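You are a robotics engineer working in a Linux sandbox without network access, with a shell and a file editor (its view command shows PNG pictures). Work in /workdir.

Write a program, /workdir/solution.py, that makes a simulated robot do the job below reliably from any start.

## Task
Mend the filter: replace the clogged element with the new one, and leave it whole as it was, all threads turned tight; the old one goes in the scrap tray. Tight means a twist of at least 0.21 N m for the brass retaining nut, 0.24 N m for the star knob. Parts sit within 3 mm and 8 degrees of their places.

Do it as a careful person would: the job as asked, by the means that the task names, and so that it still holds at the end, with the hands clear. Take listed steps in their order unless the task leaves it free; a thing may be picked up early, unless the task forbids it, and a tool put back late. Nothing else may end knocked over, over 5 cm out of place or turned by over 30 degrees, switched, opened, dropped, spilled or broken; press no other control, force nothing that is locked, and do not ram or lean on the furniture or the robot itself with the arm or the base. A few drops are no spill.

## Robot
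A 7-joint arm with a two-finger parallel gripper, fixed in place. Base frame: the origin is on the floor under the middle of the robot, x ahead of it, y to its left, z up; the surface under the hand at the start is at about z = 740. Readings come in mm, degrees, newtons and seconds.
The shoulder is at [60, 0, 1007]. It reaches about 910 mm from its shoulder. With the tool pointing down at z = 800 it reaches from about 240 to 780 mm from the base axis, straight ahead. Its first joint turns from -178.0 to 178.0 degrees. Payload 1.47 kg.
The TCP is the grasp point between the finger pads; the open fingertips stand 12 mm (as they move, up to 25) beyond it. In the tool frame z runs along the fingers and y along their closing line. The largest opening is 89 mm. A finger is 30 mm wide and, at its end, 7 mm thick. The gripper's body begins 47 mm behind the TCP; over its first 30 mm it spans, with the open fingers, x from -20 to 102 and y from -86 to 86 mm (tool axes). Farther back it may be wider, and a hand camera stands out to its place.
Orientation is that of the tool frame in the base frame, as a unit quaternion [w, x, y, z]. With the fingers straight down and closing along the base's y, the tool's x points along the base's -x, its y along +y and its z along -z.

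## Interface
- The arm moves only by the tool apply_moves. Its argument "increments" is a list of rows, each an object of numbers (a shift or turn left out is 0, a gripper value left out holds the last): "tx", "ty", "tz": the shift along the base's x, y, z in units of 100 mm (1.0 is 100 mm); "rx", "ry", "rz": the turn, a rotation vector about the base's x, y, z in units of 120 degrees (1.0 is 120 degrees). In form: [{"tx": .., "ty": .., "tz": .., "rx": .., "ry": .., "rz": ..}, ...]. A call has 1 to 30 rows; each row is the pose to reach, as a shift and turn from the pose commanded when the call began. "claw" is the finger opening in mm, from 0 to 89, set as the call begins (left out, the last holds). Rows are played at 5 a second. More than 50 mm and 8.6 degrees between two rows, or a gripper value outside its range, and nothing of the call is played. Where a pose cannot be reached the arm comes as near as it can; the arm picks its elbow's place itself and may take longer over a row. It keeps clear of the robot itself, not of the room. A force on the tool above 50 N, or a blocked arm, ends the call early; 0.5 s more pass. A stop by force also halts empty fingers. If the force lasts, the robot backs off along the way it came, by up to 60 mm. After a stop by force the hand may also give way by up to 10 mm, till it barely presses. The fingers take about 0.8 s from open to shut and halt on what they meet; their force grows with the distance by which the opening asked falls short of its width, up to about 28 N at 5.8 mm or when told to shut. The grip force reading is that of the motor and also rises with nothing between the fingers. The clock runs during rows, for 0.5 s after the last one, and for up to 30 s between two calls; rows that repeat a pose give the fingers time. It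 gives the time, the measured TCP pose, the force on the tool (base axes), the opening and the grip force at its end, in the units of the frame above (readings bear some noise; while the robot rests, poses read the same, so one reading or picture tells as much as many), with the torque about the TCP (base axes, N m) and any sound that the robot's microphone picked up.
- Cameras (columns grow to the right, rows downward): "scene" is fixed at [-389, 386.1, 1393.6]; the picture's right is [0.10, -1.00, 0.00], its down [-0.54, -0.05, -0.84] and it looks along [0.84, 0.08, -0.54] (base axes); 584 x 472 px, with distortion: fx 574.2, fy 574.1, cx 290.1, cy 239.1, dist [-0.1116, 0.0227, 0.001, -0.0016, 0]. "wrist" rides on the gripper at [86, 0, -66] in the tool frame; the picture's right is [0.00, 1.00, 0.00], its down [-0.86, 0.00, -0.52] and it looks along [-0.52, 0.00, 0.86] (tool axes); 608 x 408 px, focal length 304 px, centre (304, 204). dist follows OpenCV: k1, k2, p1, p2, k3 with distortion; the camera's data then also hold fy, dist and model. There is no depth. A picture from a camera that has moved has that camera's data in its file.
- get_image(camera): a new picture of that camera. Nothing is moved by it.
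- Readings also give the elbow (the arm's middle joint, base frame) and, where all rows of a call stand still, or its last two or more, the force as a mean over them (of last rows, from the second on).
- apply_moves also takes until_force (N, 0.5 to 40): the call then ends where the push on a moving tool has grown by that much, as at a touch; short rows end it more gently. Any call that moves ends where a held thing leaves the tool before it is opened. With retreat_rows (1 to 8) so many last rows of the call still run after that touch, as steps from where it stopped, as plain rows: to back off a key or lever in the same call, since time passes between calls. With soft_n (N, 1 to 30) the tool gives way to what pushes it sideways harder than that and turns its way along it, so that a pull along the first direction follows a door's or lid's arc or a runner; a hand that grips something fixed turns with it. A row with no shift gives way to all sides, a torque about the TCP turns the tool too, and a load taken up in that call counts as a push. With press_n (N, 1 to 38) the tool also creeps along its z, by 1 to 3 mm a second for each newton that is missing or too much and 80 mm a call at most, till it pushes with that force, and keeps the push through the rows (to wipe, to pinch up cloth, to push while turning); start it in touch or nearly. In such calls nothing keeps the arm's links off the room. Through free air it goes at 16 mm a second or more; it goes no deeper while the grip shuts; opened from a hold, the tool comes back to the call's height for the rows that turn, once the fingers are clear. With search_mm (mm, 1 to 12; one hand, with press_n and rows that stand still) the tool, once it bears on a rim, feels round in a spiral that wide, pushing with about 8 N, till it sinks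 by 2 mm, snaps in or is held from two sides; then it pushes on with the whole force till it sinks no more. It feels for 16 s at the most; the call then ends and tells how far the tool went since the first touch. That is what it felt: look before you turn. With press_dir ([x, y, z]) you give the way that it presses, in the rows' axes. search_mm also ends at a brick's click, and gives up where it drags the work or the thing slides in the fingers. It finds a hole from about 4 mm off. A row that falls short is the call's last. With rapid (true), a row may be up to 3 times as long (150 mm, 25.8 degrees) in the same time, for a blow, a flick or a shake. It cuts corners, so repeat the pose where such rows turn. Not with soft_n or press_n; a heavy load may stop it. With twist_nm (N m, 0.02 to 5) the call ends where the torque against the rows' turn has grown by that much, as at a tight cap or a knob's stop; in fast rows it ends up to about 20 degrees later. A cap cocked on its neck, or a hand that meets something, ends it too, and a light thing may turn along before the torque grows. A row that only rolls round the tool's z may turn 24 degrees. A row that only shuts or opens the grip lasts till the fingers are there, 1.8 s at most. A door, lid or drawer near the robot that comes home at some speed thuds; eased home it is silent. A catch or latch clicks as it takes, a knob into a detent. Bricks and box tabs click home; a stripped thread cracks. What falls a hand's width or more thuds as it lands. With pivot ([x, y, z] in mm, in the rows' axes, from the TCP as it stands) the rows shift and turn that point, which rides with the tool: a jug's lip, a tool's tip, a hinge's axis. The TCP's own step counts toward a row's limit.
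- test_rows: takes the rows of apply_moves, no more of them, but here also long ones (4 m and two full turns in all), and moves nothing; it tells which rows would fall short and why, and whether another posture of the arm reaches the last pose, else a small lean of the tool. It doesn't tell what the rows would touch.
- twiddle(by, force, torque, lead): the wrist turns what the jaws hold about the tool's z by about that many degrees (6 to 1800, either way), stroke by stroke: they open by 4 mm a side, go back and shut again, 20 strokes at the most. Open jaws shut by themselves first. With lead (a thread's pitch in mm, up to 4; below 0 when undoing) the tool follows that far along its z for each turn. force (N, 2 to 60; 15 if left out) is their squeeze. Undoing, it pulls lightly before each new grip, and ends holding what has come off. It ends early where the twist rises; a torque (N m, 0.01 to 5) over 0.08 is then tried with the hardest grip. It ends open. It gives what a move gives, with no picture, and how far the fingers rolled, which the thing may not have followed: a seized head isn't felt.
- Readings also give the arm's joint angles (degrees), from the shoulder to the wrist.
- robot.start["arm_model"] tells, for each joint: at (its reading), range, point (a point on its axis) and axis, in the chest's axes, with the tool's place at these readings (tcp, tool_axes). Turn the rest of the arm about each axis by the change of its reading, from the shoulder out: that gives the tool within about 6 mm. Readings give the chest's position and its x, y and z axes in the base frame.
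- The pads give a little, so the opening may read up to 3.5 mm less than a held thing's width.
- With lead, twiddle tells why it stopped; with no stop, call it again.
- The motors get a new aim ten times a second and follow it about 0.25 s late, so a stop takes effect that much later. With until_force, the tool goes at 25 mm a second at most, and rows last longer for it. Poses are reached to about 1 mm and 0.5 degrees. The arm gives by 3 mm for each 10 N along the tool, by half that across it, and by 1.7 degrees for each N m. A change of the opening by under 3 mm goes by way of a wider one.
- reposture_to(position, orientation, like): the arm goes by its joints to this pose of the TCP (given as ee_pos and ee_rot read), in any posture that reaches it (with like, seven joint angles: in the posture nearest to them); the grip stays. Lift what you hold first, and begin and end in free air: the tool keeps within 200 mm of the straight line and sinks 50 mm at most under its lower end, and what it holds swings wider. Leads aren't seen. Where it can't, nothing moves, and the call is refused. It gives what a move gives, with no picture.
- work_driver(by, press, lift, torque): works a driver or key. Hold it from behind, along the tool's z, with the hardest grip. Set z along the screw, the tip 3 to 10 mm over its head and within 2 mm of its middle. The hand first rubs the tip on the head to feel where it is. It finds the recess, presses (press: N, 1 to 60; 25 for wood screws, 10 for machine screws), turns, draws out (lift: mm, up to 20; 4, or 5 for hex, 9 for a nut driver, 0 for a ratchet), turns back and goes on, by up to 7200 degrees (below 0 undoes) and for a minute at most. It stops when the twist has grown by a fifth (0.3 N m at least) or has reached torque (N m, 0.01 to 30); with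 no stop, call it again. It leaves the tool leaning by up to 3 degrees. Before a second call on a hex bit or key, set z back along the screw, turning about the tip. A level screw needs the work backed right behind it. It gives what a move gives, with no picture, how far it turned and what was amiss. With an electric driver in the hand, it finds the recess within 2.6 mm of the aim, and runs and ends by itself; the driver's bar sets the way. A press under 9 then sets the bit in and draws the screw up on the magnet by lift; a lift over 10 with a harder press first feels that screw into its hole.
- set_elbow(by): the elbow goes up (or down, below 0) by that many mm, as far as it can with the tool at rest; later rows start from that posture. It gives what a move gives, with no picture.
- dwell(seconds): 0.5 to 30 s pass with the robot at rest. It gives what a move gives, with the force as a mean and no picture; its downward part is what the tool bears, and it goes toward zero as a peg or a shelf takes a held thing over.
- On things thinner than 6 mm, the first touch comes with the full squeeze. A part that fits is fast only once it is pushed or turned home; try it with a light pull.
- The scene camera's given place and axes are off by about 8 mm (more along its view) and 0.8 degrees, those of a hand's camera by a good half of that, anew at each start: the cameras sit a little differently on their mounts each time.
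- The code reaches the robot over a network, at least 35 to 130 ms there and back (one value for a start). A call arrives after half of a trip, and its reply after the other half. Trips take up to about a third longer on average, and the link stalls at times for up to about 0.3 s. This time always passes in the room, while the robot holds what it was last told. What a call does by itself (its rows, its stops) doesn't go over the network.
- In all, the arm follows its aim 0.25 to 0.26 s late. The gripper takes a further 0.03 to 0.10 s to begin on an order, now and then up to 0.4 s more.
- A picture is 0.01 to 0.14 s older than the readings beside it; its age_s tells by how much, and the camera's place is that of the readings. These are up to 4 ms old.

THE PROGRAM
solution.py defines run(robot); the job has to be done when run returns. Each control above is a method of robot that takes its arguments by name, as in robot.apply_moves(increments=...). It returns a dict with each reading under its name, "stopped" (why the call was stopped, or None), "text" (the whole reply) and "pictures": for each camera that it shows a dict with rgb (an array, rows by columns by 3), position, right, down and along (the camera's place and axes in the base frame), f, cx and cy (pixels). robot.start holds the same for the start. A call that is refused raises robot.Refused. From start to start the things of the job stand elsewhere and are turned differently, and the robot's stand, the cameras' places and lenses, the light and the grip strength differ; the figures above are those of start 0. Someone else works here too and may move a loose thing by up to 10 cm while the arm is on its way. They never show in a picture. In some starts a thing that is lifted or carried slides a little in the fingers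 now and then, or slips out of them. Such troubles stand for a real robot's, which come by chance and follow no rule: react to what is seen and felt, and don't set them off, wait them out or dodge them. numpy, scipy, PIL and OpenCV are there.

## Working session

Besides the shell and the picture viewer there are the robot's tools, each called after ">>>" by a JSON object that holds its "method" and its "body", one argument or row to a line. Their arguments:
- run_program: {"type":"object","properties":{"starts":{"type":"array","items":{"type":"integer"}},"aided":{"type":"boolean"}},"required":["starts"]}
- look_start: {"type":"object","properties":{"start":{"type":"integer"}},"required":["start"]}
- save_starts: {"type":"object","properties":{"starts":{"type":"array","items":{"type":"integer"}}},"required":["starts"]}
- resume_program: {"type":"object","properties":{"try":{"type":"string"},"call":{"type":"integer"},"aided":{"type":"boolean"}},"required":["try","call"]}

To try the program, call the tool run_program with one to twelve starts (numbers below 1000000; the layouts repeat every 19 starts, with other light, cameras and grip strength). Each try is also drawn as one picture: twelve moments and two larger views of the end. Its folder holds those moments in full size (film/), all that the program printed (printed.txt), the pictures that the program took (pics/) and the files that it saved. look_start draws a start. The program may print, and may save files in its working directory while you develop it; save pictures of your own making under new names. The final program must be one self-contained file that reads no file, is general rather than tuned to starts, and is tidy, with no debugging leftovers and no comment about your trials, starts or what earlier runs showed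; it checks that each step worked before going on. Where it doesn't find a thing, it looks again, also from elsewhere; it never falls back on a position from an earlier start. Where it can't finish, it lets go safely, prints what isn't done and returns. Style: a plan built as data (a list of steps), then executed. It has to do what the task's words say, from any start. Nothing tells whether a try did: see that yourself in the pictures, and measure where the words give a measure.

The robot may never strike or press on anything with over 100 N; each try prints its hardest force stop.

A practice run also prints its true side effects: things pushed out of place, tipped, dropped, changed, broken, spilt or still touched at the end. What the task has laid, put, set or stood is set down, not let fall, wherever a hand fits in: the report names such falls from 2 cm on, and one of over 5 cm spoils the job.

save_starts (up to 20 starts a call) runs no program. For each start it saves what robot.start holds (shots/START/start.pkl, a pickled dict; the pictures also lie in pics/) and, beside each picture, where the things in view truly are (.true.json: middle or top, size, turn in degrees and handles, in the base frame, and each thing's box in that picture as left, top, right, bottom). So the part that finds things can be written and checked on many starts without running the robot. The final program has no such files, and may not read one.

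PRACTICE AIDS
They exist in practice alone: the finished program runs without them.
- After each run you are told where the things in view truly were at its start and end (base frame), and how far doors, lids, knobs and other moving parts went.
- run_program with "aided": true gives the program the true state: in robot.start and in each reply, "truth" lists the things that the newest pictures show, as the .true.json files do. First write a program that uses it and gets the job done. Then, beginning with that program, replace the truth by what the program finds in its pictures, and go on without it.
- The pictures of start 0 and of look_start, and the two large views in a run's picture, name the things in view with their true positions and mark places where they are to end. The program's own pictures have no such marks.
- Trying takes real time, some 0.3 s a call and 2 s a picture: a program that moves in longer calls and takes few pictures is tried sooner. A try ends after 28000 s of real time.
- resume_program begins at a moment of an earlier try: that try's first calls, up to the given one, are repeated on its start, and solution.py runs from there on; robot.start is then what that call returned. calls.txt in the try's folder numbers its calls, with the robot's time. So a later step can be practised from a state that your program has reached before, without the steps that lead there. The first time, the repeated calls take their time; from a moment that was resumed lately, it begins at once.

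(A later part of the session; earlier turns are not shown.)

View /workdir/my/m_scene0.png

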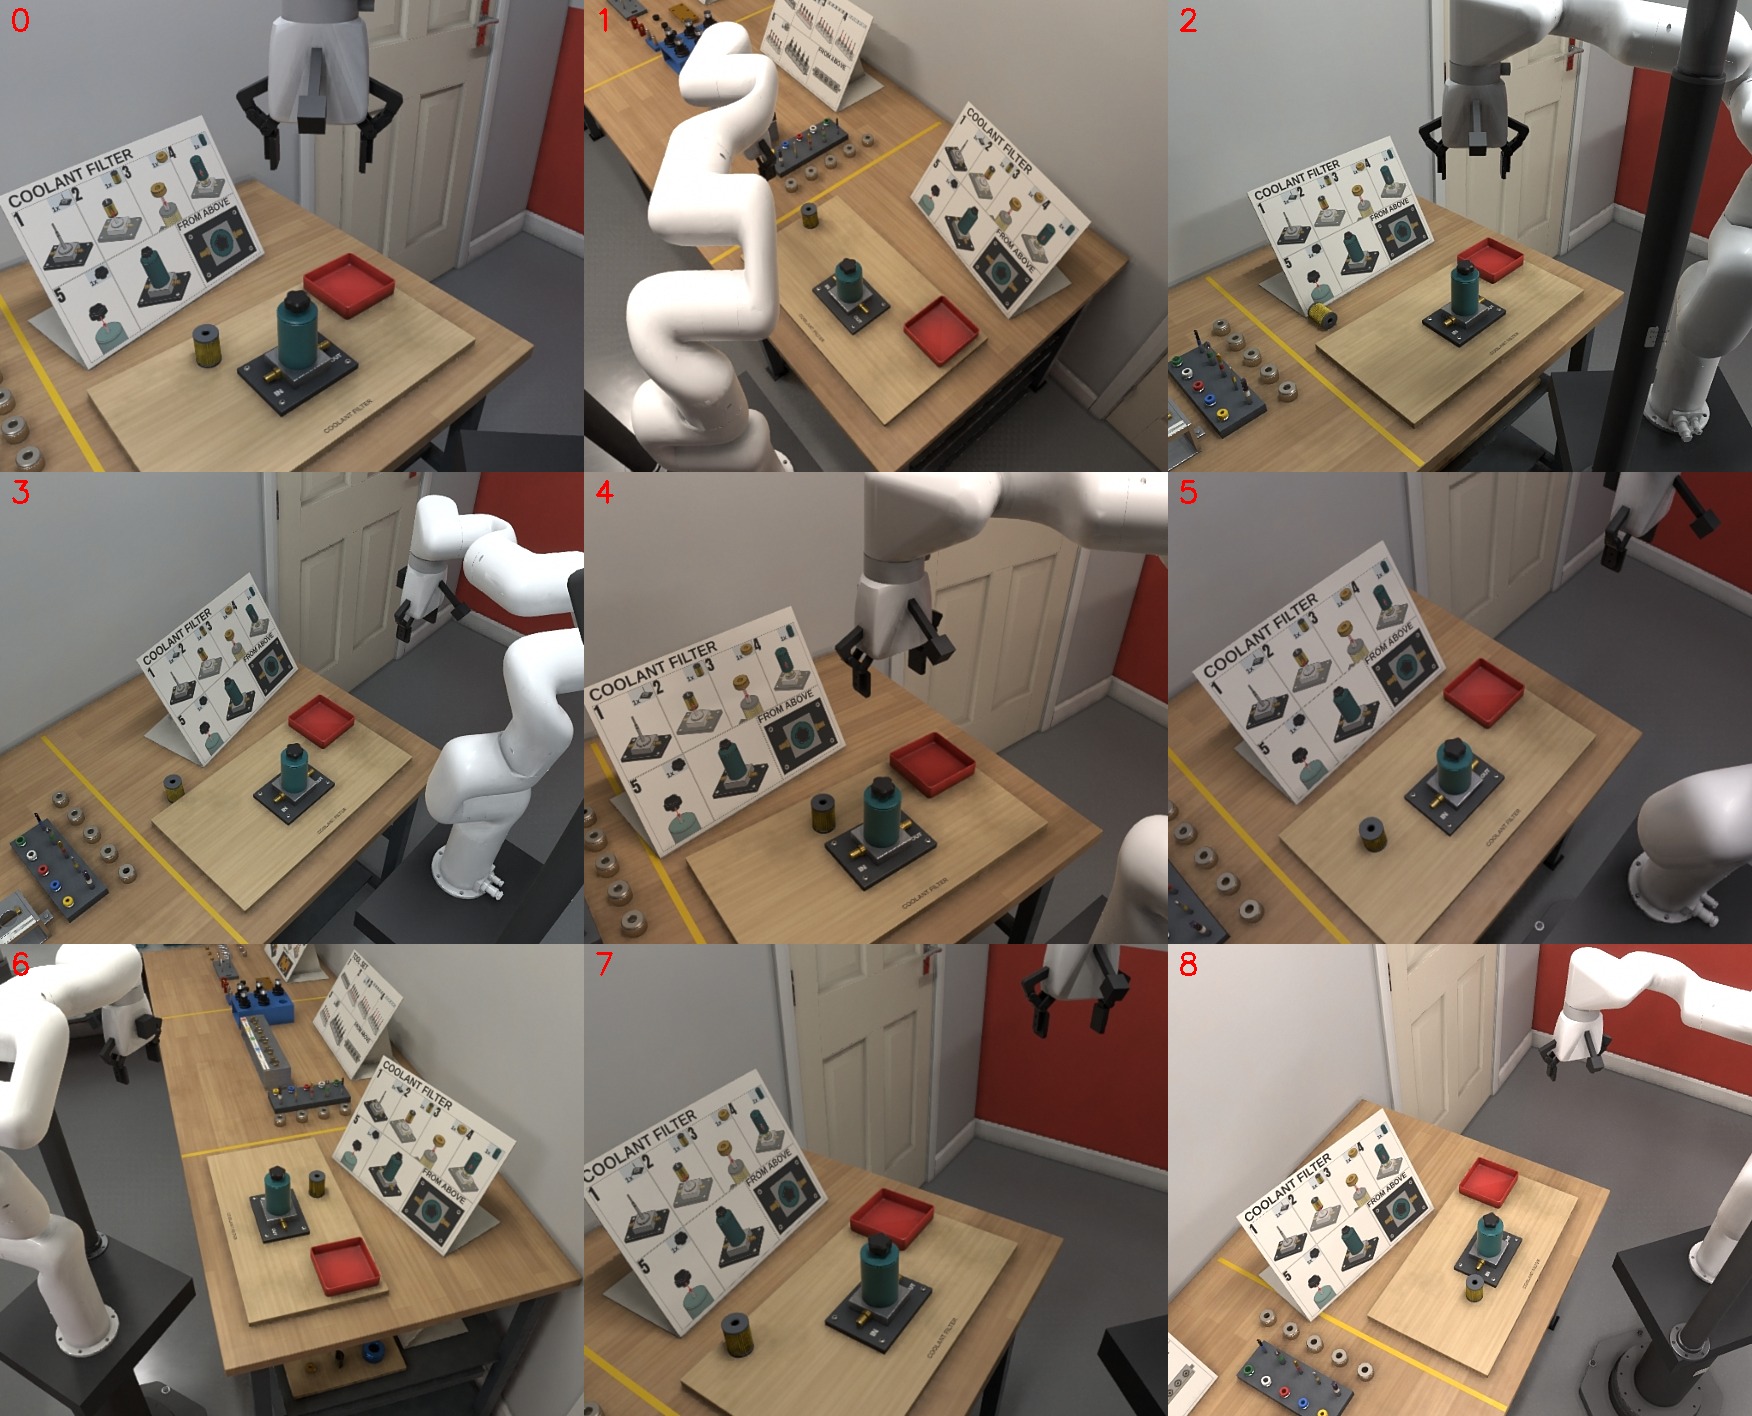

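View /workdir/my/m_scene1.png

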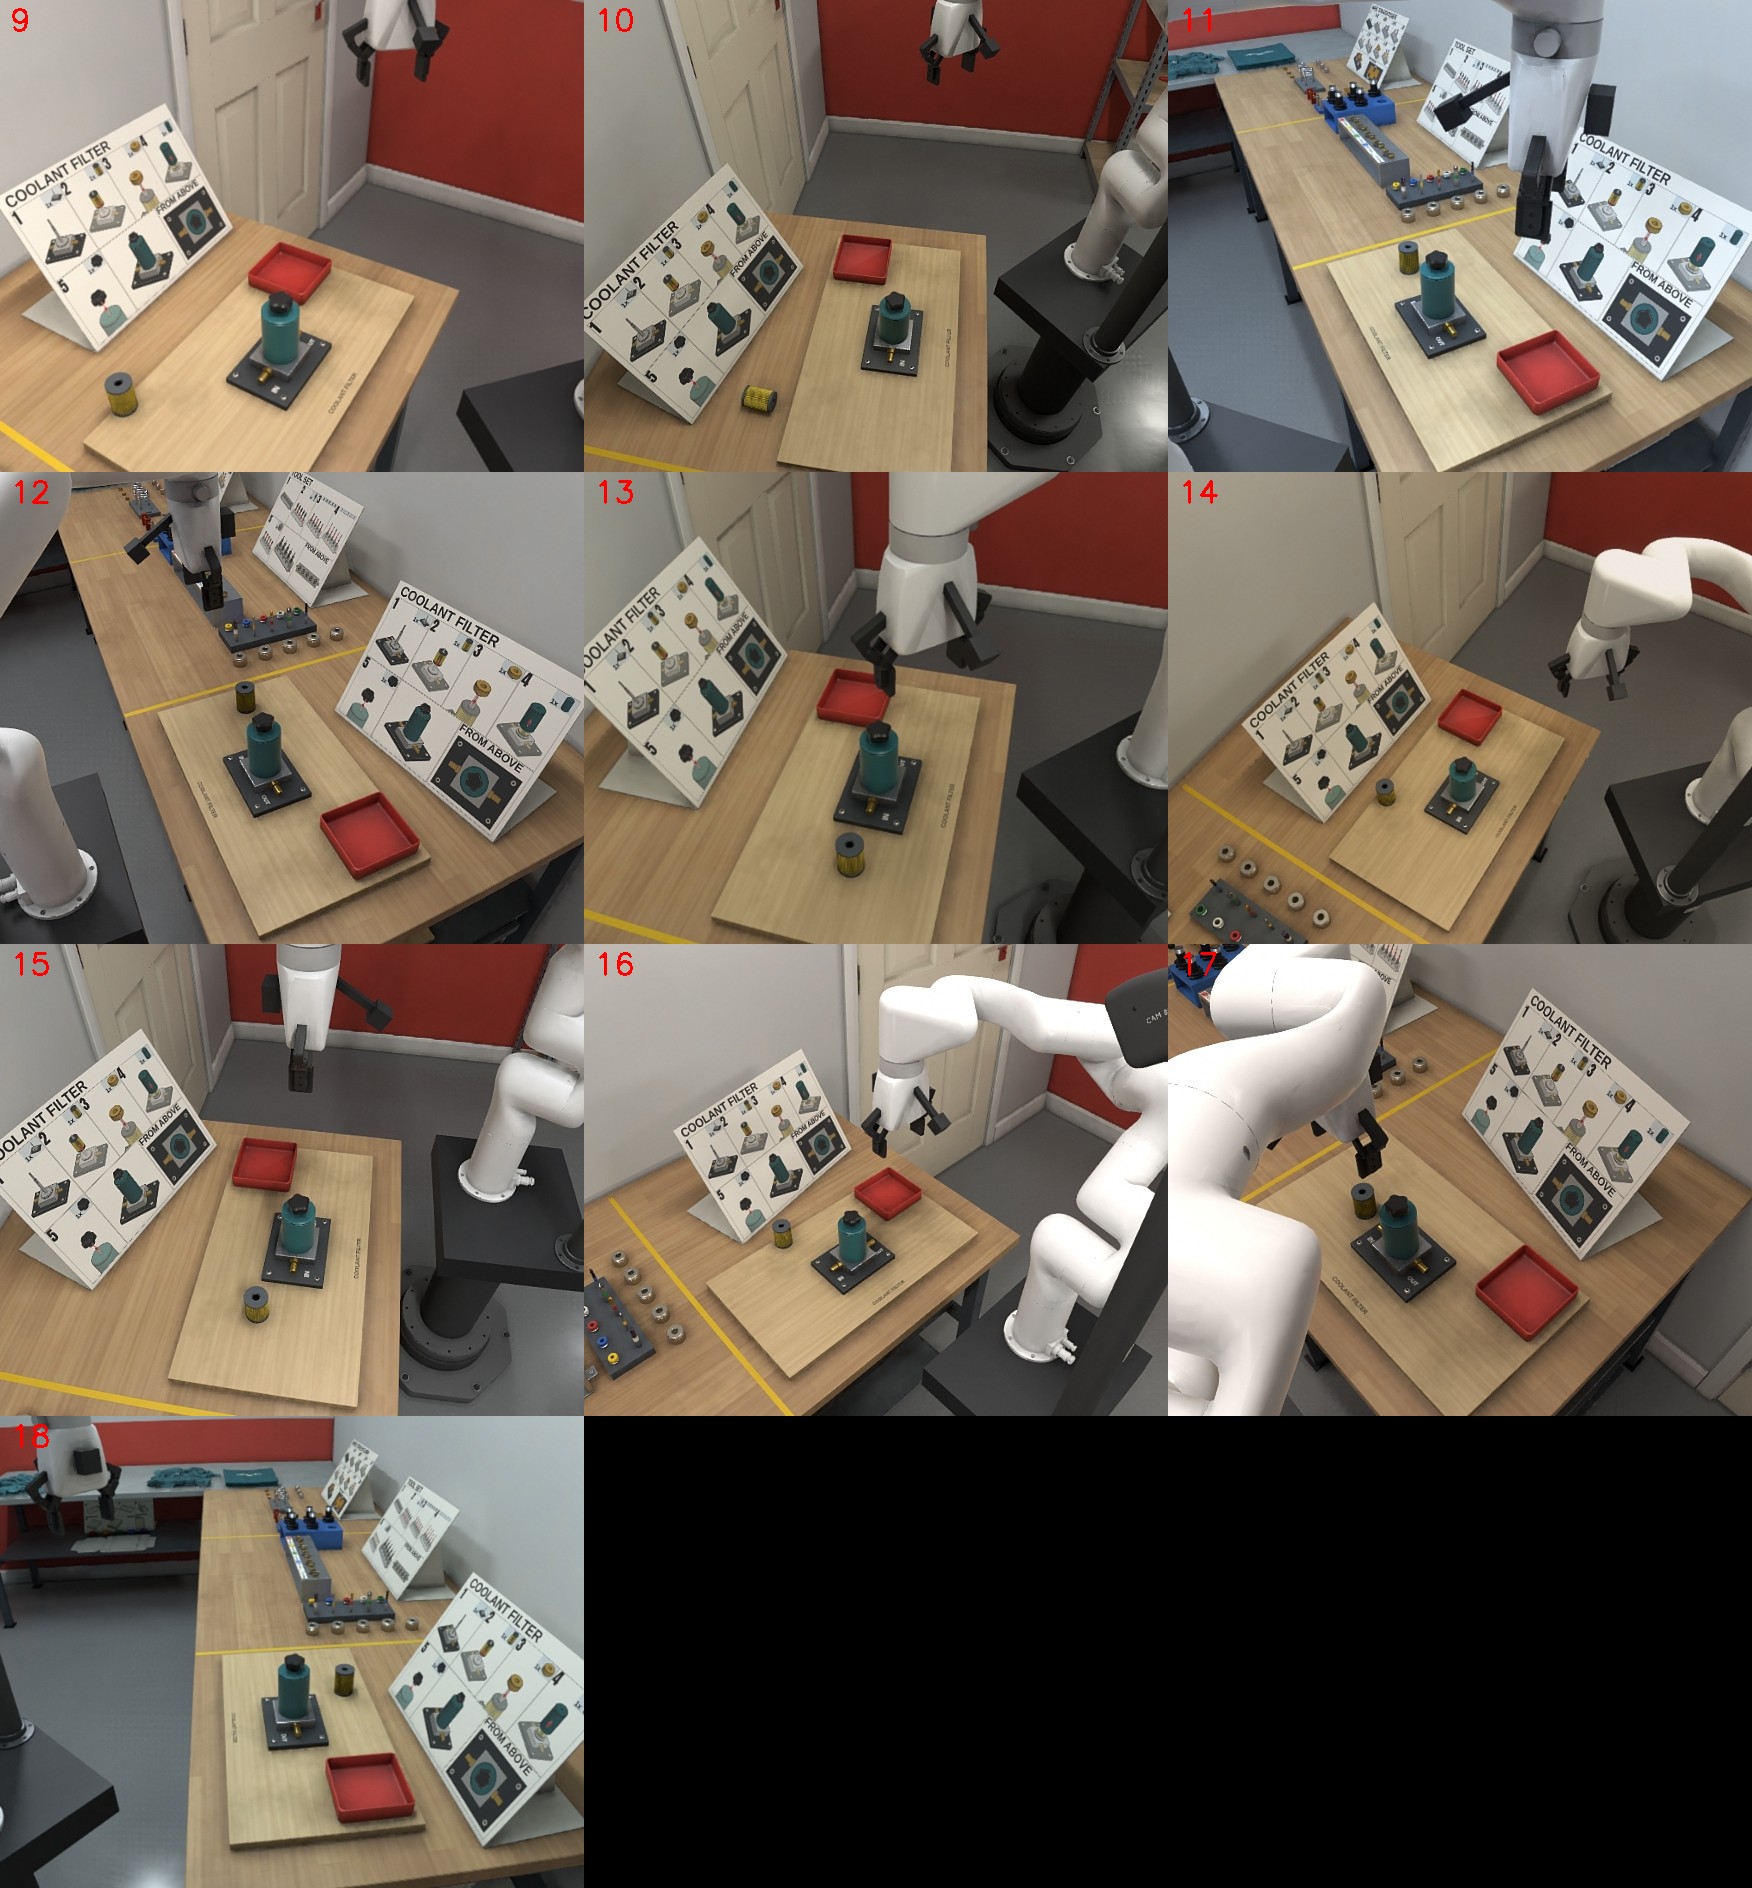

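```bash
cd /workdir; cat > my/devlib.py <<'E'
import numpy as np, cv2, pickle, os, time
from scipy.spatial.transform import Rotation as Rot

def quat_R(q): return Rot.from_quat([q[1],q[2],q[3],q[0]]).as_matrix()
def Rz(d): return Rot.from_euler('z',d,degrees=True).as_matrix()
DOWN=np.array([[-1.,0,0],[0,1,0],[0,0,-1]])
def down(yaw): return Rz(yaw)@DOWN
class Arm:
    def __init__(s,robot):
        s.r=robot; s.last=robot.start; s.n=0
        s.cp=s.p.copy(); s.cR=s.R.copy()
    @property
    def p(s): return np.array(s.last['ee_pos'],float)
    @property
    def R(s): return quat_R(s.last['ee_rot'])
    def show(s,tag=''):
        l=s.last
        R=s.R
        print(tag,'t',l['t'],'p',l['ee_pos'],'yaw %.1f'%np.degrees(np.arctan2(-R[1,0],-R[0,0])),'z',R[:,2].round(3),'F',l['ft_force'],'T',l['wrist_torque'],'gap',l['finger_gap'],'gf',l['grip_force'],'J',l['joint angles'],'stop',l['stopped'])
    def sync(s): s.cp=s.p.copy(); s.cR=s.R.copy()
    def go(s,p=None,R=None,step=40,astep=8,claw=None,hold=0,**kw):
        p=s.cp if p is None else np.array(p,float); R=s.cR if R is None else R
        while True:
            d=p-s.cp; rv=Rot.from_matrix(R@s.cR.T).as_rotvec(degrees=True)
            n=max(1,int(np.ceil(max(np.linalg.norm(d)/step,np.linalg.norm(rv)/astep))))
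            m=min(n,30-hold)
            rows=[]
            for i in list(range(1,m+1))+[m]*hold:
                f=i/n
                rows.append(dict(tx=d[0]*f/100,ty=d[1]*f/100,tz=d[2]*f/100,rx=rv[0]*f/120,ry=rv[1]*f/120,rz=rv[2]*f/120))
            if claw is not None:
                for r in rows: r['claw']=claw
            s.last=s.r.apply_moves(increments=rows,**kw)
            s.cp=s.cp+d*m/n; s.cR=Rot.from_rotvec(rv*m/n,degrees=True).as_matrix()@s.cR
            if s.last['stopped'] or 'press_n' in kw:
                s.sync(); return s.last
            if m==n: return s.last
    def grip(s,w): return s.go(claw=w)
    def pic(s,name,cam='wrist'):
        r=s.r.get_image(camera=cam)
        d=dict(r['pictures'][cam]); d['p']=s.p; d['R']=s.R; d['gap']=s.last['finger_gap']; d['truth']=r.get('truth')
        pickle.dump(d,open(f'{name}.pkl','wb'))
        return r
def truth(r,name):
    for t in r['truth']:
        if t['name']==name and 'centre' in t: return t
E
cat > solution.py <<'E'
import sys, os
sys.path.insert(0,'/workdir/my')
print(os.getcwd())
E
cat my/devlib.py > solution.py; cat >> solution.py <<'E'
def run(robot):
    print(os.getcwd(), os.listdir('.'), os.path.exists('/workdir/my'))
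    a=Arm(robot)
    print(robot.start['truth'])
    k=np.array(truth(robot.start,'star knob')['centre'])
    for i,(yaw,z) in enumerate([(0,1000),(45,1000),(90,1000),(135,1000),(45,950)]):
        a.go([k[0],k[1],z],down(yaw)); a.show(); r=a.pic(f'a{i}')
    print(r.keys()); print(r['text']); print(a.last.keys(), a.last['text'])
    print(list(a.last['pictures'].keys()))
    a.go([k[0],k[1],906],claw=55); a.show(); a.pic('b0'); a.pic('b0s','scene')
    a.grip(0); a.show(); a.pic('b1')
    a.grip(50); a.show()
    for i in range(3):
        a.last=robot.twiddle(by=-720,force=30,lead=-1.25); print(a.last['text']); a.show(); r=a.pic(f'c{i}'); print(r['truth'])
        if a.last['grip_force']>5: break
E
```

```text
(no output)
```

>>> {"method": "run_program", "body": {
  "starts": [0],
  "aided": true
}}

```text
start 0: the program crashed; ended at 12 s after 11 calls; force stops 0; side effects: none; picture: runs/002_start0/film.png
truly, at the start (base frame, mm): element middle [252.0, 593.0, 786.0], turned -9.0 degrees; filter cover middle [240.0, 453.0, 835.0], turned -45.0 degrees; star knob middle [240.0, 453.0, 891.0], turned -45.0 degrees; scrap tray top [445.0, 382.0, 762.0], turned -45.0 degrees; filter head middle [240.0, 453.0, 829.0], turned -45.0 degrees; filter kit board middle [255.0, 467.0, 749.0], turned -45.0 degrees; scrap tray middle [445.0, 382.0, 773.0], turned -45.0 degrees
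truly, at the end (base frame, mm): element middle [252.0, 593.0, 786.0], turned -9.0 degrees; filter cover middle [240.0, 453.0, 835.0], turned -45.0 degrees; star knob middle [240.0, 453.0, 891.0], turned -45.0 degrees; scrap tray top [445.0, 382.0, 762.0], turned -45.0 degrees; filter head middle [240.0, 453.0, 829.0], turned -45.0 degrees; filter kit board middle [255.0, 467.0, 749.0], turned -45.0 degrees; scrap tray middle [445.0, 382.0, 773.0], turned -45.0 degrees; filter leaflet middle [449.0, 749.0, 873.0], turned -33.0 degrees; knurled collet nut middle [42.0, 792.0, 752.0], turned 135.0 degrees
0, 120.0, 30.0], 'yaw': -45.0, 'tilt': 0, 'foot_top_z': [758.0, 788.0]}]
 t 1.4 p [242.6, 451.4, 1000.6] yaw -0.0 z [-0.002 -0.002 -1.   ] F [-0.2, 0.6, -0.2] T [-0.03, 0.01, 0.02] gap 88.8 gf 0.0 J [67.2, 2.2, 0.7, 108.8, 0.0, 69.1, -112.0] stop None
 t 3.1 p [239.9, 452.9, 1000.3] yaw 45.2 z [ 0.  0. -1.] F [-0.6, 0.0, 0.4] T [0.01, 0.0, 0.01] gap 88.8 gf 0.0 J [65.5, 2.3, 2.9, 108.8, -0.1, 69.0, -156.8] stop None
 t 6.9 p [239.5, 453.7, 1000.8] yaw 90.1 z [ 0.001  0.004 -1.   ] F [-0.7, -0.3, -0.9] T [0.02, -0.04, -0.01] gap 88.8 gf 0.0 J [-3.2, 56.3, 104.4, 104.4, -54.0, 93.4, -163.3] stop None
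 t 8.4 p [240.7, 452.9, 999.9] yaw 113.8 z [-0.006 -0.001 -1.   ] F [-0.1, 0.0, 0.2] T [-0.01, 0.0, -0.01] gap 88.8 gf 0.1 J [18.2, 95.8, 132.3, 101.3, -87.2, 132.5, -175.3] stop None
 t 11.4 p [240.2, 452.4, 949.6] yaw 23.9 z [ 0.002 -0.002 -1.   ] F [0.2, -0.3, 0.2] T [-0.03, 0.0, 0.01] gap 88.8 gf 0.1 J [12.9, 98.9, 125.4, 107.6, -88.3, 126.5, -85.7] stop None
dict_keys(['stopped', 'text', 'taken', 'truth', 'pictures'])
taken
dict_keys(['stopped', 'text', 't', 'ee_pos', 'ee_rot', 'ft_force', 'wrist_torque', 'finger_gap', 'grip_force', 'joint angles', 'elbow', "joints allow a turn about the tool's z of", 'chest position', 'chest axes', 'truth', 'pictures']) t: 11.4
ee_pos: [240.2, 452.4, 949.6]
ee_rot: [0.001, -0.207, 0.978, -0.001]
ft_force: [0.2, -0.3, 0.2]
wrist_torque: [-0.03, 0.0, 0.01]
finger_gap: 88.8
grip_force: 0.1
joint angles: [12.9, 98.9, 125.4, 107.6, -88.3, 126.5, -85.7]
elbow: [339.5, 107.3, 992.5]
joints allow a turn about the tool's z of: [260.0, -80.0]
chest position: [0.2, -0.1, 1007.1]
chest axes: [[1.0, 0.0, 0.0], [0.0, 1.0, 0.0], [0.0, 0.0, 1.0]]
[]
Traceback (most recent call last):
  File "solution.py", line 56, in run
    a.go([k[0],k[1],906],claw=55); a.show(); a.pic('b0'); a.pic('b0s','scene')
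    ~~~~^^^^^^^^^^^^^^^^^^^^^^^^^
  File "solution.py", line 33, in go
    s.last=s.r.apply_moves(increments=rows,**kw)
           ~~~~~~~~~~~~~~~^^^^^^^^^^^^^^^^^^^^^^
Refused: a row must be an object with the names that the interface gives
```

```bash
cd /workdir; ls runs/002_start0 runs/002_start0/*/; head -c 600 runs/002_start0/printed.txt; echo; cat runs/002_start0/calls.txt | cut -c1-200
python3 - <<'E'
s=open('my/devlib.py').read()
s=s.replace("""            if claw is not None:
                for r in rows: r['claw']=claw
""","""            if claw is not None: kw['claw']=claw
""")
open('my/devlib.py','w').write(s)
E
cat my/devlib.py > solution.py; cat >> solution.py <<'E'
def run(robot):
    a=Arm(robot)
    k=np.array(truth(robot.start,'star knob')['centre'])
    for i,(yaw,z) in enumerate([(0,1000),(-60,1000),(-120,1000),(-180,1000),(-240,1000),(-120,950)]):
        a.go([k[0],k[1],z],down(yaw),hold=2); a.show(); r=a.pic(f'a{i}')
    a.go([k[0],k[1],906],claw=55,hold=2); a.show(); a.pic('b0'); a.pic('b0s','scene')
    a.grip(0); a.show(); a.pic('b1')
    a.grip(50); a.show()
    for i in range(3):
        a.last=robot.twiddle(by=-720,force=30,lead=-1.25); print(a.last['text']); a.show(); r=a.pic(f'c{i}'); print(truth(r,'star knob'))
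        if a.last['grip_force']>5: break
E
```

```text
runs/002_start0:
a0.pkl
a1.pkl
a2.pkl
a3.pkl
a4.pkl
calls.txt
film
film.png
pics
printed.txt
solution.py

runs/002_start0/film/:
00_0s.png
01_0s.png
02_0s.png
03_7s.png
04_7s.png
05_7s.png
06_7s.png
07_7s.png
08_7s.png
09_12s.png
10_12s.png
11_12s.png

runs/002_start0/pics/:
000_scene.json
000_scene.png
000_wrist.json
000_wrist.png
002_wrist.json
002_wrist.png
004_wrist.json
004_wrist.png
007_wrist.json
007_wrist.png
009_wrist.json
009_wrist.png
011_wrist.json
011_wrist.png
/workdir/runs/002_start0 ['.link', 'solution.py', 'printed.txt', 'pics'] True
[{'name': 'element', 'centre': [252.0, 593.0, 786.0], 'size': [40.0, 40.0, 56.0], 'yaw': -9.0, 'tilt': 0, 'foot_top_z': [758.0, 814.0]}, {'name': 'filter cover', 'centre': [240.0, 453.0, 835.0], 'size': [58.0, 58.0, 90.0], 'yaw': -45.0, 'tilt': 0, 'foot_top_z': [790.0, 880.0]}, {'name': 'star knob', 'centre': [240.0, 453.0, 891.0], 'size': [36.0, 34.0, 23.0], 'yaw': -45.0, 'tilt': 0, 'foot_top_z': [880.0, 903.0]}, {'name': 'scrap tray', 'top': [445.0, 382.0, 762.0], 'size': [110.0, 110.0], 'yaw': -45.0}, {'name': 'fi
1 1.4 s apply_moves
2 1.4 s get_image
3 3.1 s apply_moves
4 3.2 s get_image
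5 6.9 s apply_moves
6 6.9 s get_image
7 8.4 s apply_moves
8 8.5 s get_image
9 11.4 s apply_moves
10 11.5 s get_image
```

>>> {"method": "run_program", "body": {
  "starts": [0],
  "aided": true
}}

```text
start 0: the program ran to its end; ended at 215 s after 24 calls; force stops 0; side effects: none; picture: runs/003_start0/film.png
truly, at the start (base frame, mm): element middle [252.0, 593.0, 786.0], turned -9.0 degrees; filter cover middle [240.0, 453.0, 835.0], turned -45.0 degrees; star knob middle [240.0, 453.0, 891.0], turned -45.0 degrees; scrap tray top [445.0, 382.0, 762.0], turned -45.0 degrees; filter head middle [240.0, 453.0, 829.0], turned -45.0 degrees; filter kit board middle [255.0, 467.0, 749.0], turned -45.0 degrees; scrap tray middle [445.0, 382.0, 773.0], turned -45.0 degrees
truly, at the end (base frame, mm): element middle [252.0, 593.0, 786.0], turned -9.0 degrees; filter cover middle [240.0, 453.0, 835.0], turned -45.0 degrees; star knob middle [240.0, 453.0, 897.0], turned -48.0 degrees; scrap tray top [445.0, 382.0, 762.0], turned -45.0 degrees; filter head middle [240.0, 453.0, 829.0], turned -45.0 degrees; filter kit board middle [255.0, 467.0, 749.0], turned -45.0 degrees; scrap tray middle [445.0, 382.0, 773.0], turned -45.0 degrees; filter leaflet middle [449.0, 749.0, 873.0], turned -33.0 degrees; knurled collet nut middle [42.0, 792.0, 752.0], turned 135.0 degrees; knurled collet nut middle [89.0, 839.0, 752.0], turned 135.0 degrees
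0.6, 0.8] T [-0.01, -0.01, 0.02] gap 34.3 gf 28.1 J [59.8, 7.0, 8.8, 119.0, -1.3, 54.2, 9.2] stop None
 t 20.0 p [239.5, 451.2, 906.4] yaw -119.9 z [-0.002 -0.001 -1.   ] F [-0.4, 0.4, 0.4] T [0.0, 0.05, 0.0] gap 50.3 gf 0.0 J [59.8, 7.0, 8.8, 119.0, -1.3, 54.2, 9.2] stop None
t: 83.8
ee_pos: [239.9, 452.9, 908.3]
ee_rot: [0.002, 0.866, 0.501, -0.001]
ft_force: [-0.5, -0.6, 1.3]
mean force: [0.26, -0.15, -0.18]
wrist_torque: [0.0, 0.0, 0.01]
finger_gap: 51.3
grip_force: 0.0
joint angles: [44.4, 7.8, 24.8, 118.4, -4.1, 54.7, 11.2]
elbow: [108.8, 77.5, 1291.3]
chest position: [0.2, -0.1, 1007.1]
chest axes: [[1.0, 0.0, 0.0], [0.0, 1.0, 0.0], [0.0, 0.0, 1.0]]
fingers rolled: -720.0
strokes: 6
 t 83.8 p [239.9, 452.9, 908.3] yaw -119.9 z [ 0.    -0.004 -1.   ] F [-0.5, -0.6, 1.3] T [0.0, 0.0, 0.01] gap 51.3 gf 0.0 J [44.4, 7.8, 24.8, 118.4, -4.1, 54.7, 11.2] stop None
{'name': 'star knob', 'centre': [240.0, 453.0, 893.0], 'size': [36.0, 34.0, 23.0], 'yaw': -46.0, 'tilt': 0, 'foot_top_z': [882.0, 905.0]}
t: 149.3
ee_pos: [240.4, 452.7, 911.3]
ee_rot: [0.006, 0.866, 0.501, -0.007]
ft_force: [0.3, -0.2, -0.1]
mean force: [-0.13, 0.01, 0.02]
wrist_torque: [0.02, 0.02, -0.02]
finger_gap: 51.3
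grip_force: 0.0
joint angles: [39.3, 8.6, 30.1, 117.2, -5.2, 56.5, 12.0]
elbow: [112.5, 78.1, 1289.4]
chest position: [0.2, -0.1, 1007.1]
chest axes: [[1.0, 0.0, 0.0], [0.0, 1.0, 0.0], [0.0, 0.0, 1.0]]
fingers rolled: -720.0
strokes: 6
 t 149.3 p [240.4, 452.7, 911.3] yaw -119.9 z [-0.006 -0.017 -1.   ] F [0.3, -0.2, -0.1] T [0.02, 0.02, -0.02] gap 51.3 gf 0.0 J [39.3, 8.6, 30.1, 117.2, -5.2, 56.5, 12.0] stop None
{'name': 'star knob', 'centre': [240.0, 453.0, 895.0], 'size': [36.0, 34.0, 23.0], 'yaw': -47.0, 'tilt': 0, 'foot_top_z': [884.0, 907.0]}
t: 214.9
ee_pos: [240.4, 452.8, 914.2]
ee_rot: [0.01, 0.865, 0.501, -0.009]
ft_force: [-0.4, 0.2, 0.5]
mean force: [0.01, 0.05, -0.01]
wrist_torque: [0.06, 0.02, -0.01]
finger_gap: 51.3
grip_force: 0.0
joint angles: [38.0, 8.9, 31.7, 116.4, -5.8, 57.7, 12.5]
elbow: [110.1, 77.0, 1292.0]
chest position: [0.2, -0.1, 1007.1]
chest axes: [[1.0, 0.0, 0.0], [0.0, 1.0, 0.0], [0.0, 0.0, 1.0]]
fingers rolled: -720.0
strokes: 6
 t 214.9 p [240.4, 452.8, 914.2] yaw -119.8 z [-0.006 -0.026 -1.   ] F [-0.4, 0.2, 0.5] T [0.06, 0.02, -0.01] gap 51.3 gf 0.0 J [38.0, 8.9, 31.7, 116.4, -5.8, 57.7, 12.5] stop None
{'name': 'star knob', 'centre': [240.0, 453.0, 897.0], 'size': [36.0, 34.0, 23.0], 'yaw': -48.0, 'tilt': 0, 'foot_top_z': [886.0, 909.0]}
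```

```bash
cd /workdir; cat > my/show.py <<'E'
import sys,pickle,cv2,numpy as np
run=sys.argv[1]; names=sys.argv[2].split(','); cols=int(sys.argv[3]) if len(sys.argv)>3 else 3
sc=float(sys.argv[4]) if len(sys.argv)>4 else 1
L=[]
import glob
for n in names:
  for f in sorted(glob.glob(f'{run}/{n}.pkl')) or sorted(glob.glob(f'{run}/pics/{n}*.png')):
    im=pickle.load(open(f,'rb'))['rgb'][:,:,::-1].copy() if f.endswith('pkl') else cv2.imread(f)
    if im.shape[:2]!=(408,608): im=cv2.resize(im,(505,408)); im=np.pad(im,((0,0),(0,103),(0,0)))
    im=cv2.resize(im,None,fx=sc,fy=sc,interpolation=cv2.INTER_CUBIC if sc>=1 else cv2.INTER_AREA)
    cv2.putText(im,f.split('/')[-1][:-4],(5,20),0,.6,(0,0,255),2); L.append(im)
while len(L)%cols: L.append(np.zeros_like(L[0]))
cv2.imwrite('my/v.png',np.vstack([np.hstack(L[i:i+cols]) for i in range(0,len(L),cols)]))
E
python3 my/show.py runs/003_start0 'a*,b*' 3; grep '^ t' runs/003_start0/printed.txt | head -9
```

```text
 t 1.8 p [242.3, 450.6, 1000.1] yaw -0.0 z [ 0.  0. -1.] F [-0.3, 0.5, -0.4] T [0.0, -0.03, -0.01] gap 88.8 gf 0.1 J [67.2, 2.0, 0.7, 109.1, 0.0, 68.9, -112.0] stop None
 t 4.3 p [240.3, 453.2, 999.6] yaw -60.0 z [ 0.001 -0.003 -1.   ] F [0.3, 0.0, 0.4] T [0.02, 0.01, -0.01] gap 88.8 gf 0.0 J [66.8, 2.4, 1.6, 108.7, -0.1, 69.0, -51.6] stop None
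 t 7.0 p [240.3, 452.1, 1000.0] yaw -120.0 z [-0.002 -0.001 -1.   ] F [-0.2, -0.7, 0.2] T [-0.02, 0.02, 0.01] gap 88.8 gf 0.1 J [66.2, 2.2, 2.1, 108.9, -0.1, 69.0, 8.3] stop None
 t 9.6 p [239.3, 452.6, 1000.1] yaw 179.8 z [-0.002  0.    -1.   ] F [0.7, -0.3, -0.8] T [-0.03, -0.01, 0.01] gap 88.8 gf 0.1 J [65.8, 2.2, 2.6, 108.9, 0.0, 68.9, 68.6] stop None
 t 12.2 p [239.8, 452.7, 1000.0] yaw 120.1 z [ 0. -0. -1.] F [0.2, 0.0, -0.6] T [0.0, 0.01, 0.0] gap 88.8 gf 0.0 J [65.3, 2.2, 3.0, 108.9, -0.1, 68.8, 128.4] stop None
 t 16.1 p [240.0, 452.9, 950.8] yaw -119.9 z [-0.002 -0.004 -1.   ] F [-0.4, 1.0, 0.6] T [0.01, 0.0, -0.03] gap 88.8 gf 0.0 J [60.0, 4.4, 8.5, 114.5, -0.7, 61.3, 8.7] stop None
 t 17.6 p [239.3, 451.3, 906.0] yaw -119.9 z [-0.002 -0.004 -1.   ] F [0.3, -0.3, 0.6] T [-0.01, -0.05, 0.02] gap 54.7 gf 0.0 J [59.8, 7.0, 8.8, 119.0, -1.3, 54.2, 9.2] stop None
 t 18.8 p [239.6, 451.2, 906.4] yaw -119.9 z [-0.002 -0.001 -1.   ] F [1.2, -0.6, 0.8] T [-0.01, -0.01, 0.02] gap 34.3 gf 28.1 J [59.8, 7.0, 8.8, 119.0, -1.3, 54.2, 9.2] stop None
 t 20.0 p [239.5, 451.2, 906.4] yaw -119.9 z [-0.002 -0.001 -1.   ] F [-0.4, 0.4, 0.4] T [0.0, 0.05, 0.0] gap 50.3 gf 0.0 J [59.8, 7.0, 8.8, 119.0, -1.3, 54.2, 9.2] stop None
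```

View /workdir/my/v.png

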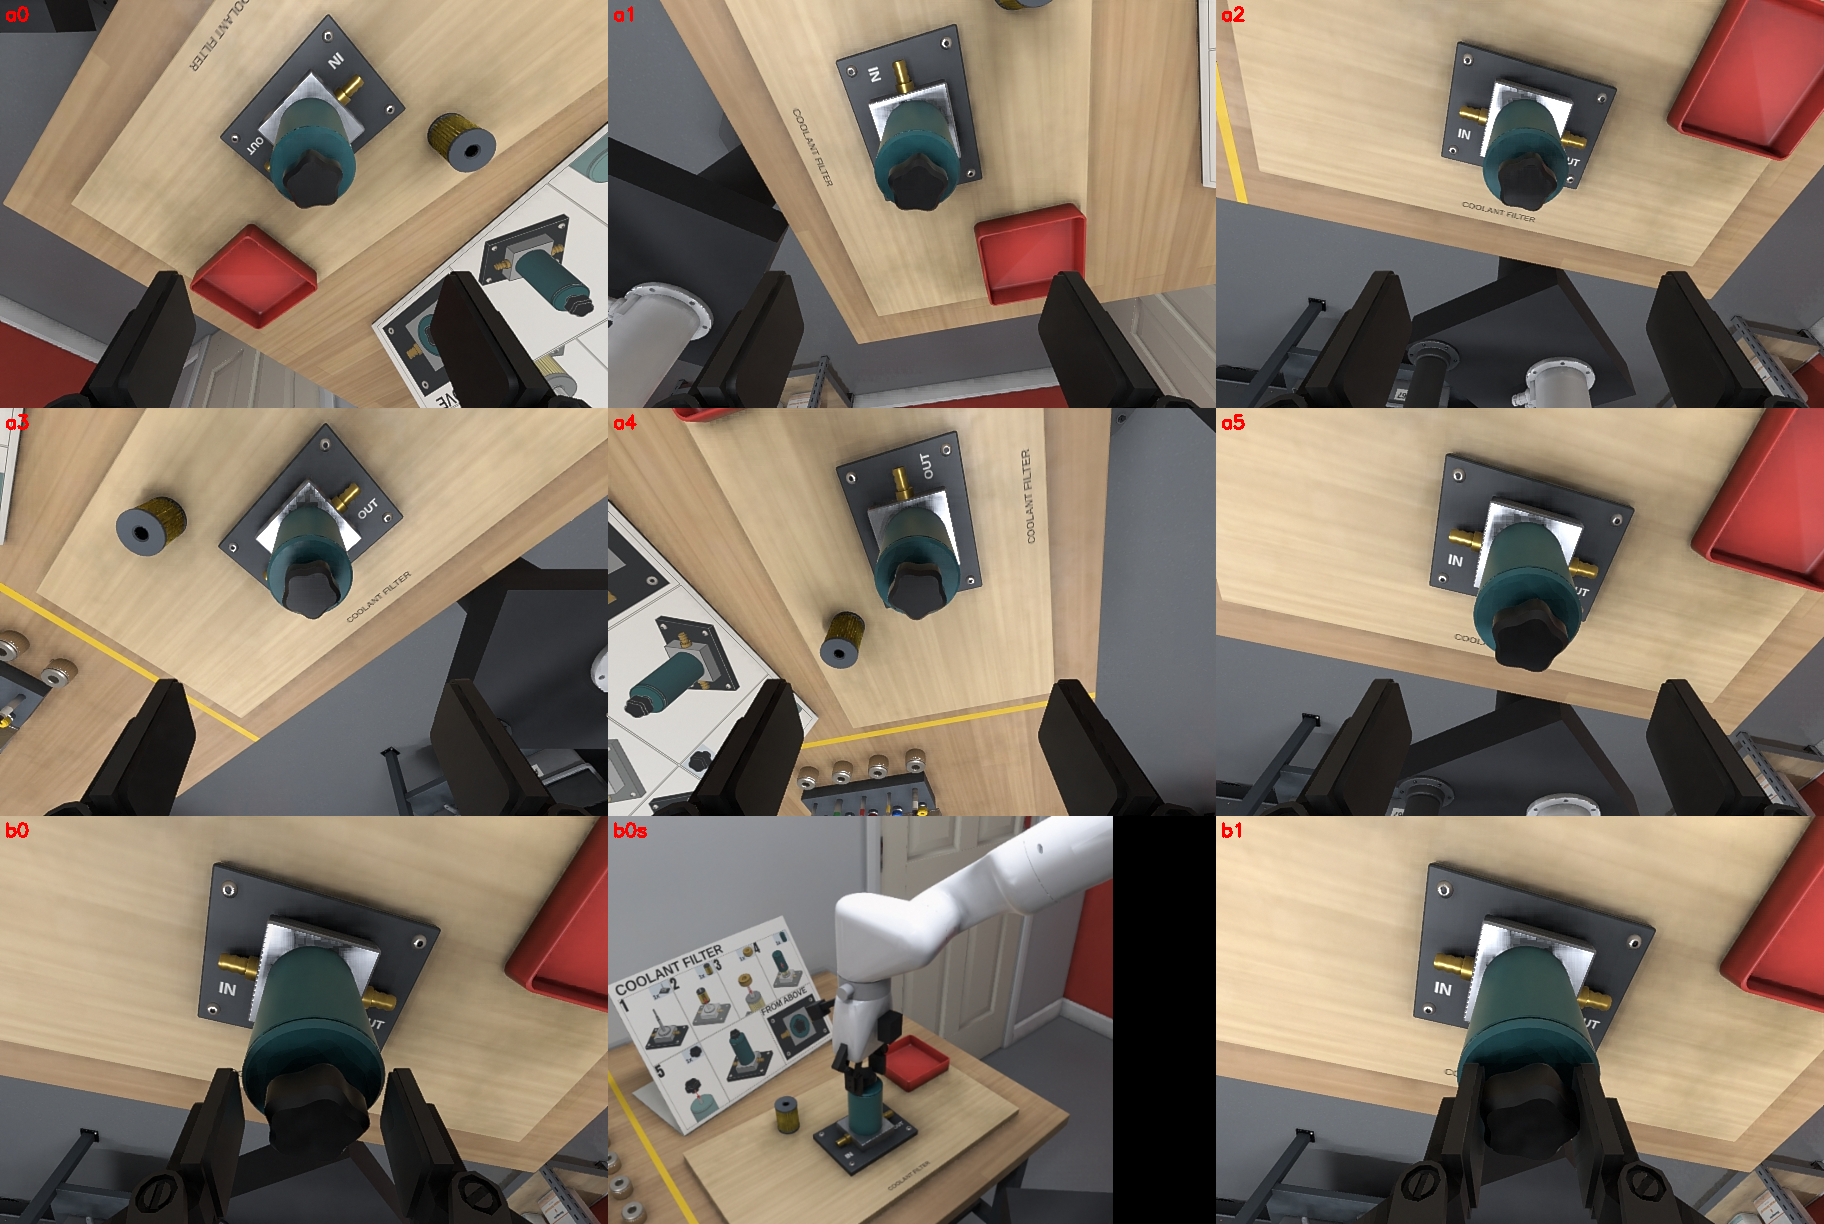

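```bash
cd /workdir; cat runs/003_start0/calls.txt | tail -12; cat my/devlib.py > solution.py; cat >> solution.py <<'E'
def run(robot):
    a=Arm(robot)
    a.show()
    k=np.array([240,453,0.])
    a.go([k[0],k[1],912],down(-120),hold=2); a.show()
    for i in range(5):
        a.last=robot.twiddle(by=-1080,force=30,lead=-1.0); print(a.last['text'].split('chest axes')[1]); a.show(); r=a.pic(f'c{i}'); print(truth(r,'star knob'))
        if a.last['grip_force']>5: break
    a.sync()
    a.go(a.cp+[0,0,25],hold=2); a.show(); r=a.pic('d0'); print(truth(r,'star knob'))
    a.go(a.cp+[0,0,25],hold=2); a.show(); r=a.pic('d1'); a.pic('d1s','scene')
E
```

```text
13 17.6 s apply_moves
14 17.6 s get_image
15 17.7 s get_image
16 18.8 s apply_moves
17 18.9 s get_image
18 20.0 s apply_moves
19 83.8 s twiddle
20 83.8 s get_image
21 149.3 s twiddle
22 149.6 s get_image
23 214.9 s twiddle
24 215.0 s get_image
```

>>> {"method": "resume_program", "body": {
  "try": "003_start0",
  "call": 24,
  "aided": true
}}

```text
start 0: the program ran to its end; ended at 227 s after 8 calls; force stops 0; side effects: fl knob is still touched; picture: runs/004_start0/film.png
truly, at the start (base frame, mm): element middle [252.0, 593.0, 786.0], turned -9.0 degrees; filter cover middle [240.0, 453.0, 835.0], turned -45.0 degrees; star knob middle [240.0, 453.0, 891.0], turned -45.0 degrees; scrap tray top [445.0, 382.0, 762.0], turned -45.0 degrees; filter head middle [240.0, 453.0, 829.0], turned -45.0 degrees; filter kit board middle [255.0, 467.0, 749.0], turned -45.0 degrees; scrap tray middle [445.0, 382.0, 773.0], turned -45.0 degrees
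truly, at the end (base frame, mm): element middle [252.0, 593.0, 786.0], turned -9.0 degrees; filter cover middle [240.0, 453.0, 835.0], turned -45.0 degrees; star knob middle [240.0, 452.0, 952.0], turned 123.0 degrees; scrap tray top [445.0, 382.0, 762.0], turned -45.0 degrees; filter head middle [240.0, 453.0, 829.0], turned -45.0 degrees; filter kit board middle [255.0, 467.0, 749.0], turned -45.0 degrees; scrap tray middle [445.0, 382.0, 773.0], turned -45.0 degrees; filter leaflet middle [449.0, 749.0, 873.0], turned -33.0 degrees; knurled collet nut middle [42.0, 792.0, 752.0], turned 135.0 degrees
 t 214.2 p [240.3, 452.7, 913.5] yaw -119.6 z [ 0.015  0.018 -1.   ] F [0.6, 0.1, 0.4] T [-0.02, 0.01, 0.0] gap 51.1 gf 0.1 J [36.9, 6.8, 32.5, 119.5, -5.1, 53.6, 11.7] stop None
 t 215.4 p [240.7, 451.9, 912.3] yaw -120.1 z [-0.002 -0.001 -1.   ] F [0.0, 0.4, -0.1] T [0.01, -0.01, 0.0] gap 51.1 gf 0.1 J [36.9, 7.8, 32.4, 118.3, -5.1, 55.3, 12.1] stop None
: [[1.0, 0.0, 0.0], [0.0, 1.0, 0.0], [0.0, 0.0, 1.0]]
fingers rolled: -170.0
strokes: 2
stopped: it has come off its thread and is still held
 t 224.1 p [240.6, 453.0, 917.3] yaw 49.9 z [ 0.     0.004 -1.   ] F [-0.6, -0.2, -0.1] T [-0.01, 0.01, -0.01] gap 33.8 gf 28.0 J [23.0, 9.1, 47.0, 117.8, -8.0, 56.0, -155.7] stop it has come off its thread and is still held
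{'name': 'star knob', 'centre': [240.0, 453.0, 902.0], 'size': [36.0, 34.0, 23.0], 'yaw': 123.0, 'tilt': 0, 'foot_top_z': [891.0, 914.0]}
 t 225.3 p [241.1, 451.2, 941.4] yaw 49.9 z [ 0.     0.004 -1.   ] F [0.2, -0.3, -0.2] T [0.01, 0.03, 0.02] gap 33.8 gf 28.1 J [22.2, 6.4, 47.5, 116.1, -5.5, 59.5, -157.7] stop None
{'name': 'star knob', 'centre': [241.0, 451.0, 926.0], 'size': [36.0, 34.0, 23.0], 'yaw': 123.0, 'tilt': 0, 'foot_top_z': [915.0, 938.0]}
 t 226.5 p [240.6, 452.4, 967.6] yaw 49.9 z [ 0.     0.004 -1.   ] F [0.0, -0.9, -0.2] T [0.0, 0.01, 0.0] gap 33.8 gf 27.5 J [21.9, 4.7, 47.7, 113.1, -3.9, 63.6, -158.7] stop None
```

```bash
cd /workdir; cat runs/004_start0/calls.txt | tail -4; cat my/devlib.py > solution.py; cat >> solution.py <<'E'
def run(robot):
    a=Arm(robot)
    a.show()
    k=np.array([240,453,0.]); u=np.array([.7071,-.7071,0]); v=np.array([.7071,.7071,0]); Z=np.array([0,0,1.])
    Y=-135
    a.go(k+Z*970,down(-40)); a.go(k+Z*970,down(Y),hold=2); a.pic('a0')
    q=k+130*u-80*v
    a.go(q+Z*970); a.go(q+Z*795,hold=1); a.show(); a.pic('a1')
    a.go(q+Z*775,step=4,until_force=3); a.show('touch')
    a.grip(55); a.go(a.cp+Z*60,hold=1); r=a.pic('a2'); print(truth(r,'star knob'))
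    a.go(q+Z*960); a.go(k+Z*960,hold=2,claw=89); a.pic('a3')
    a.go(k+Z*925,hold=2); a.pic('a4')
    a.go(k+Z*868,hold=2); a.show(); a.pic('a5')
    a.grip(0); a.show(); a.pic('a6')
    a.go(k+Z*880,step=3,until_force=10); a.show()
    a.go(k+Z*1010,step=15,hold=2); a.show(); r=a.pic('a7'); print(r['truth']); a.pic('a8','scene')
    q=k-170*u-80*v
    a.go(q+Z*1010); a.go(q+Z*848,hold=1); a.show(); a.go(q+Z*825,step=4,until_force=4); a.show('touch')
    a.grip(89); a.go(q+Z*960); 
    a.go(k+Z*960,hold=2); r=a.pic('b0'); print(r['truth'])
    a.go(k+Z*925,hold=2); r=a.pic('b1')
    a.go(k+Z*900+v*40,hold=2); r=a.pic('b2'); a.pic('b3','scene')
E
```

```text
29 225.3 s get_image
30 226.5 s apply_moves
31 226.5 s get_image
32 226.6 s get_image
```

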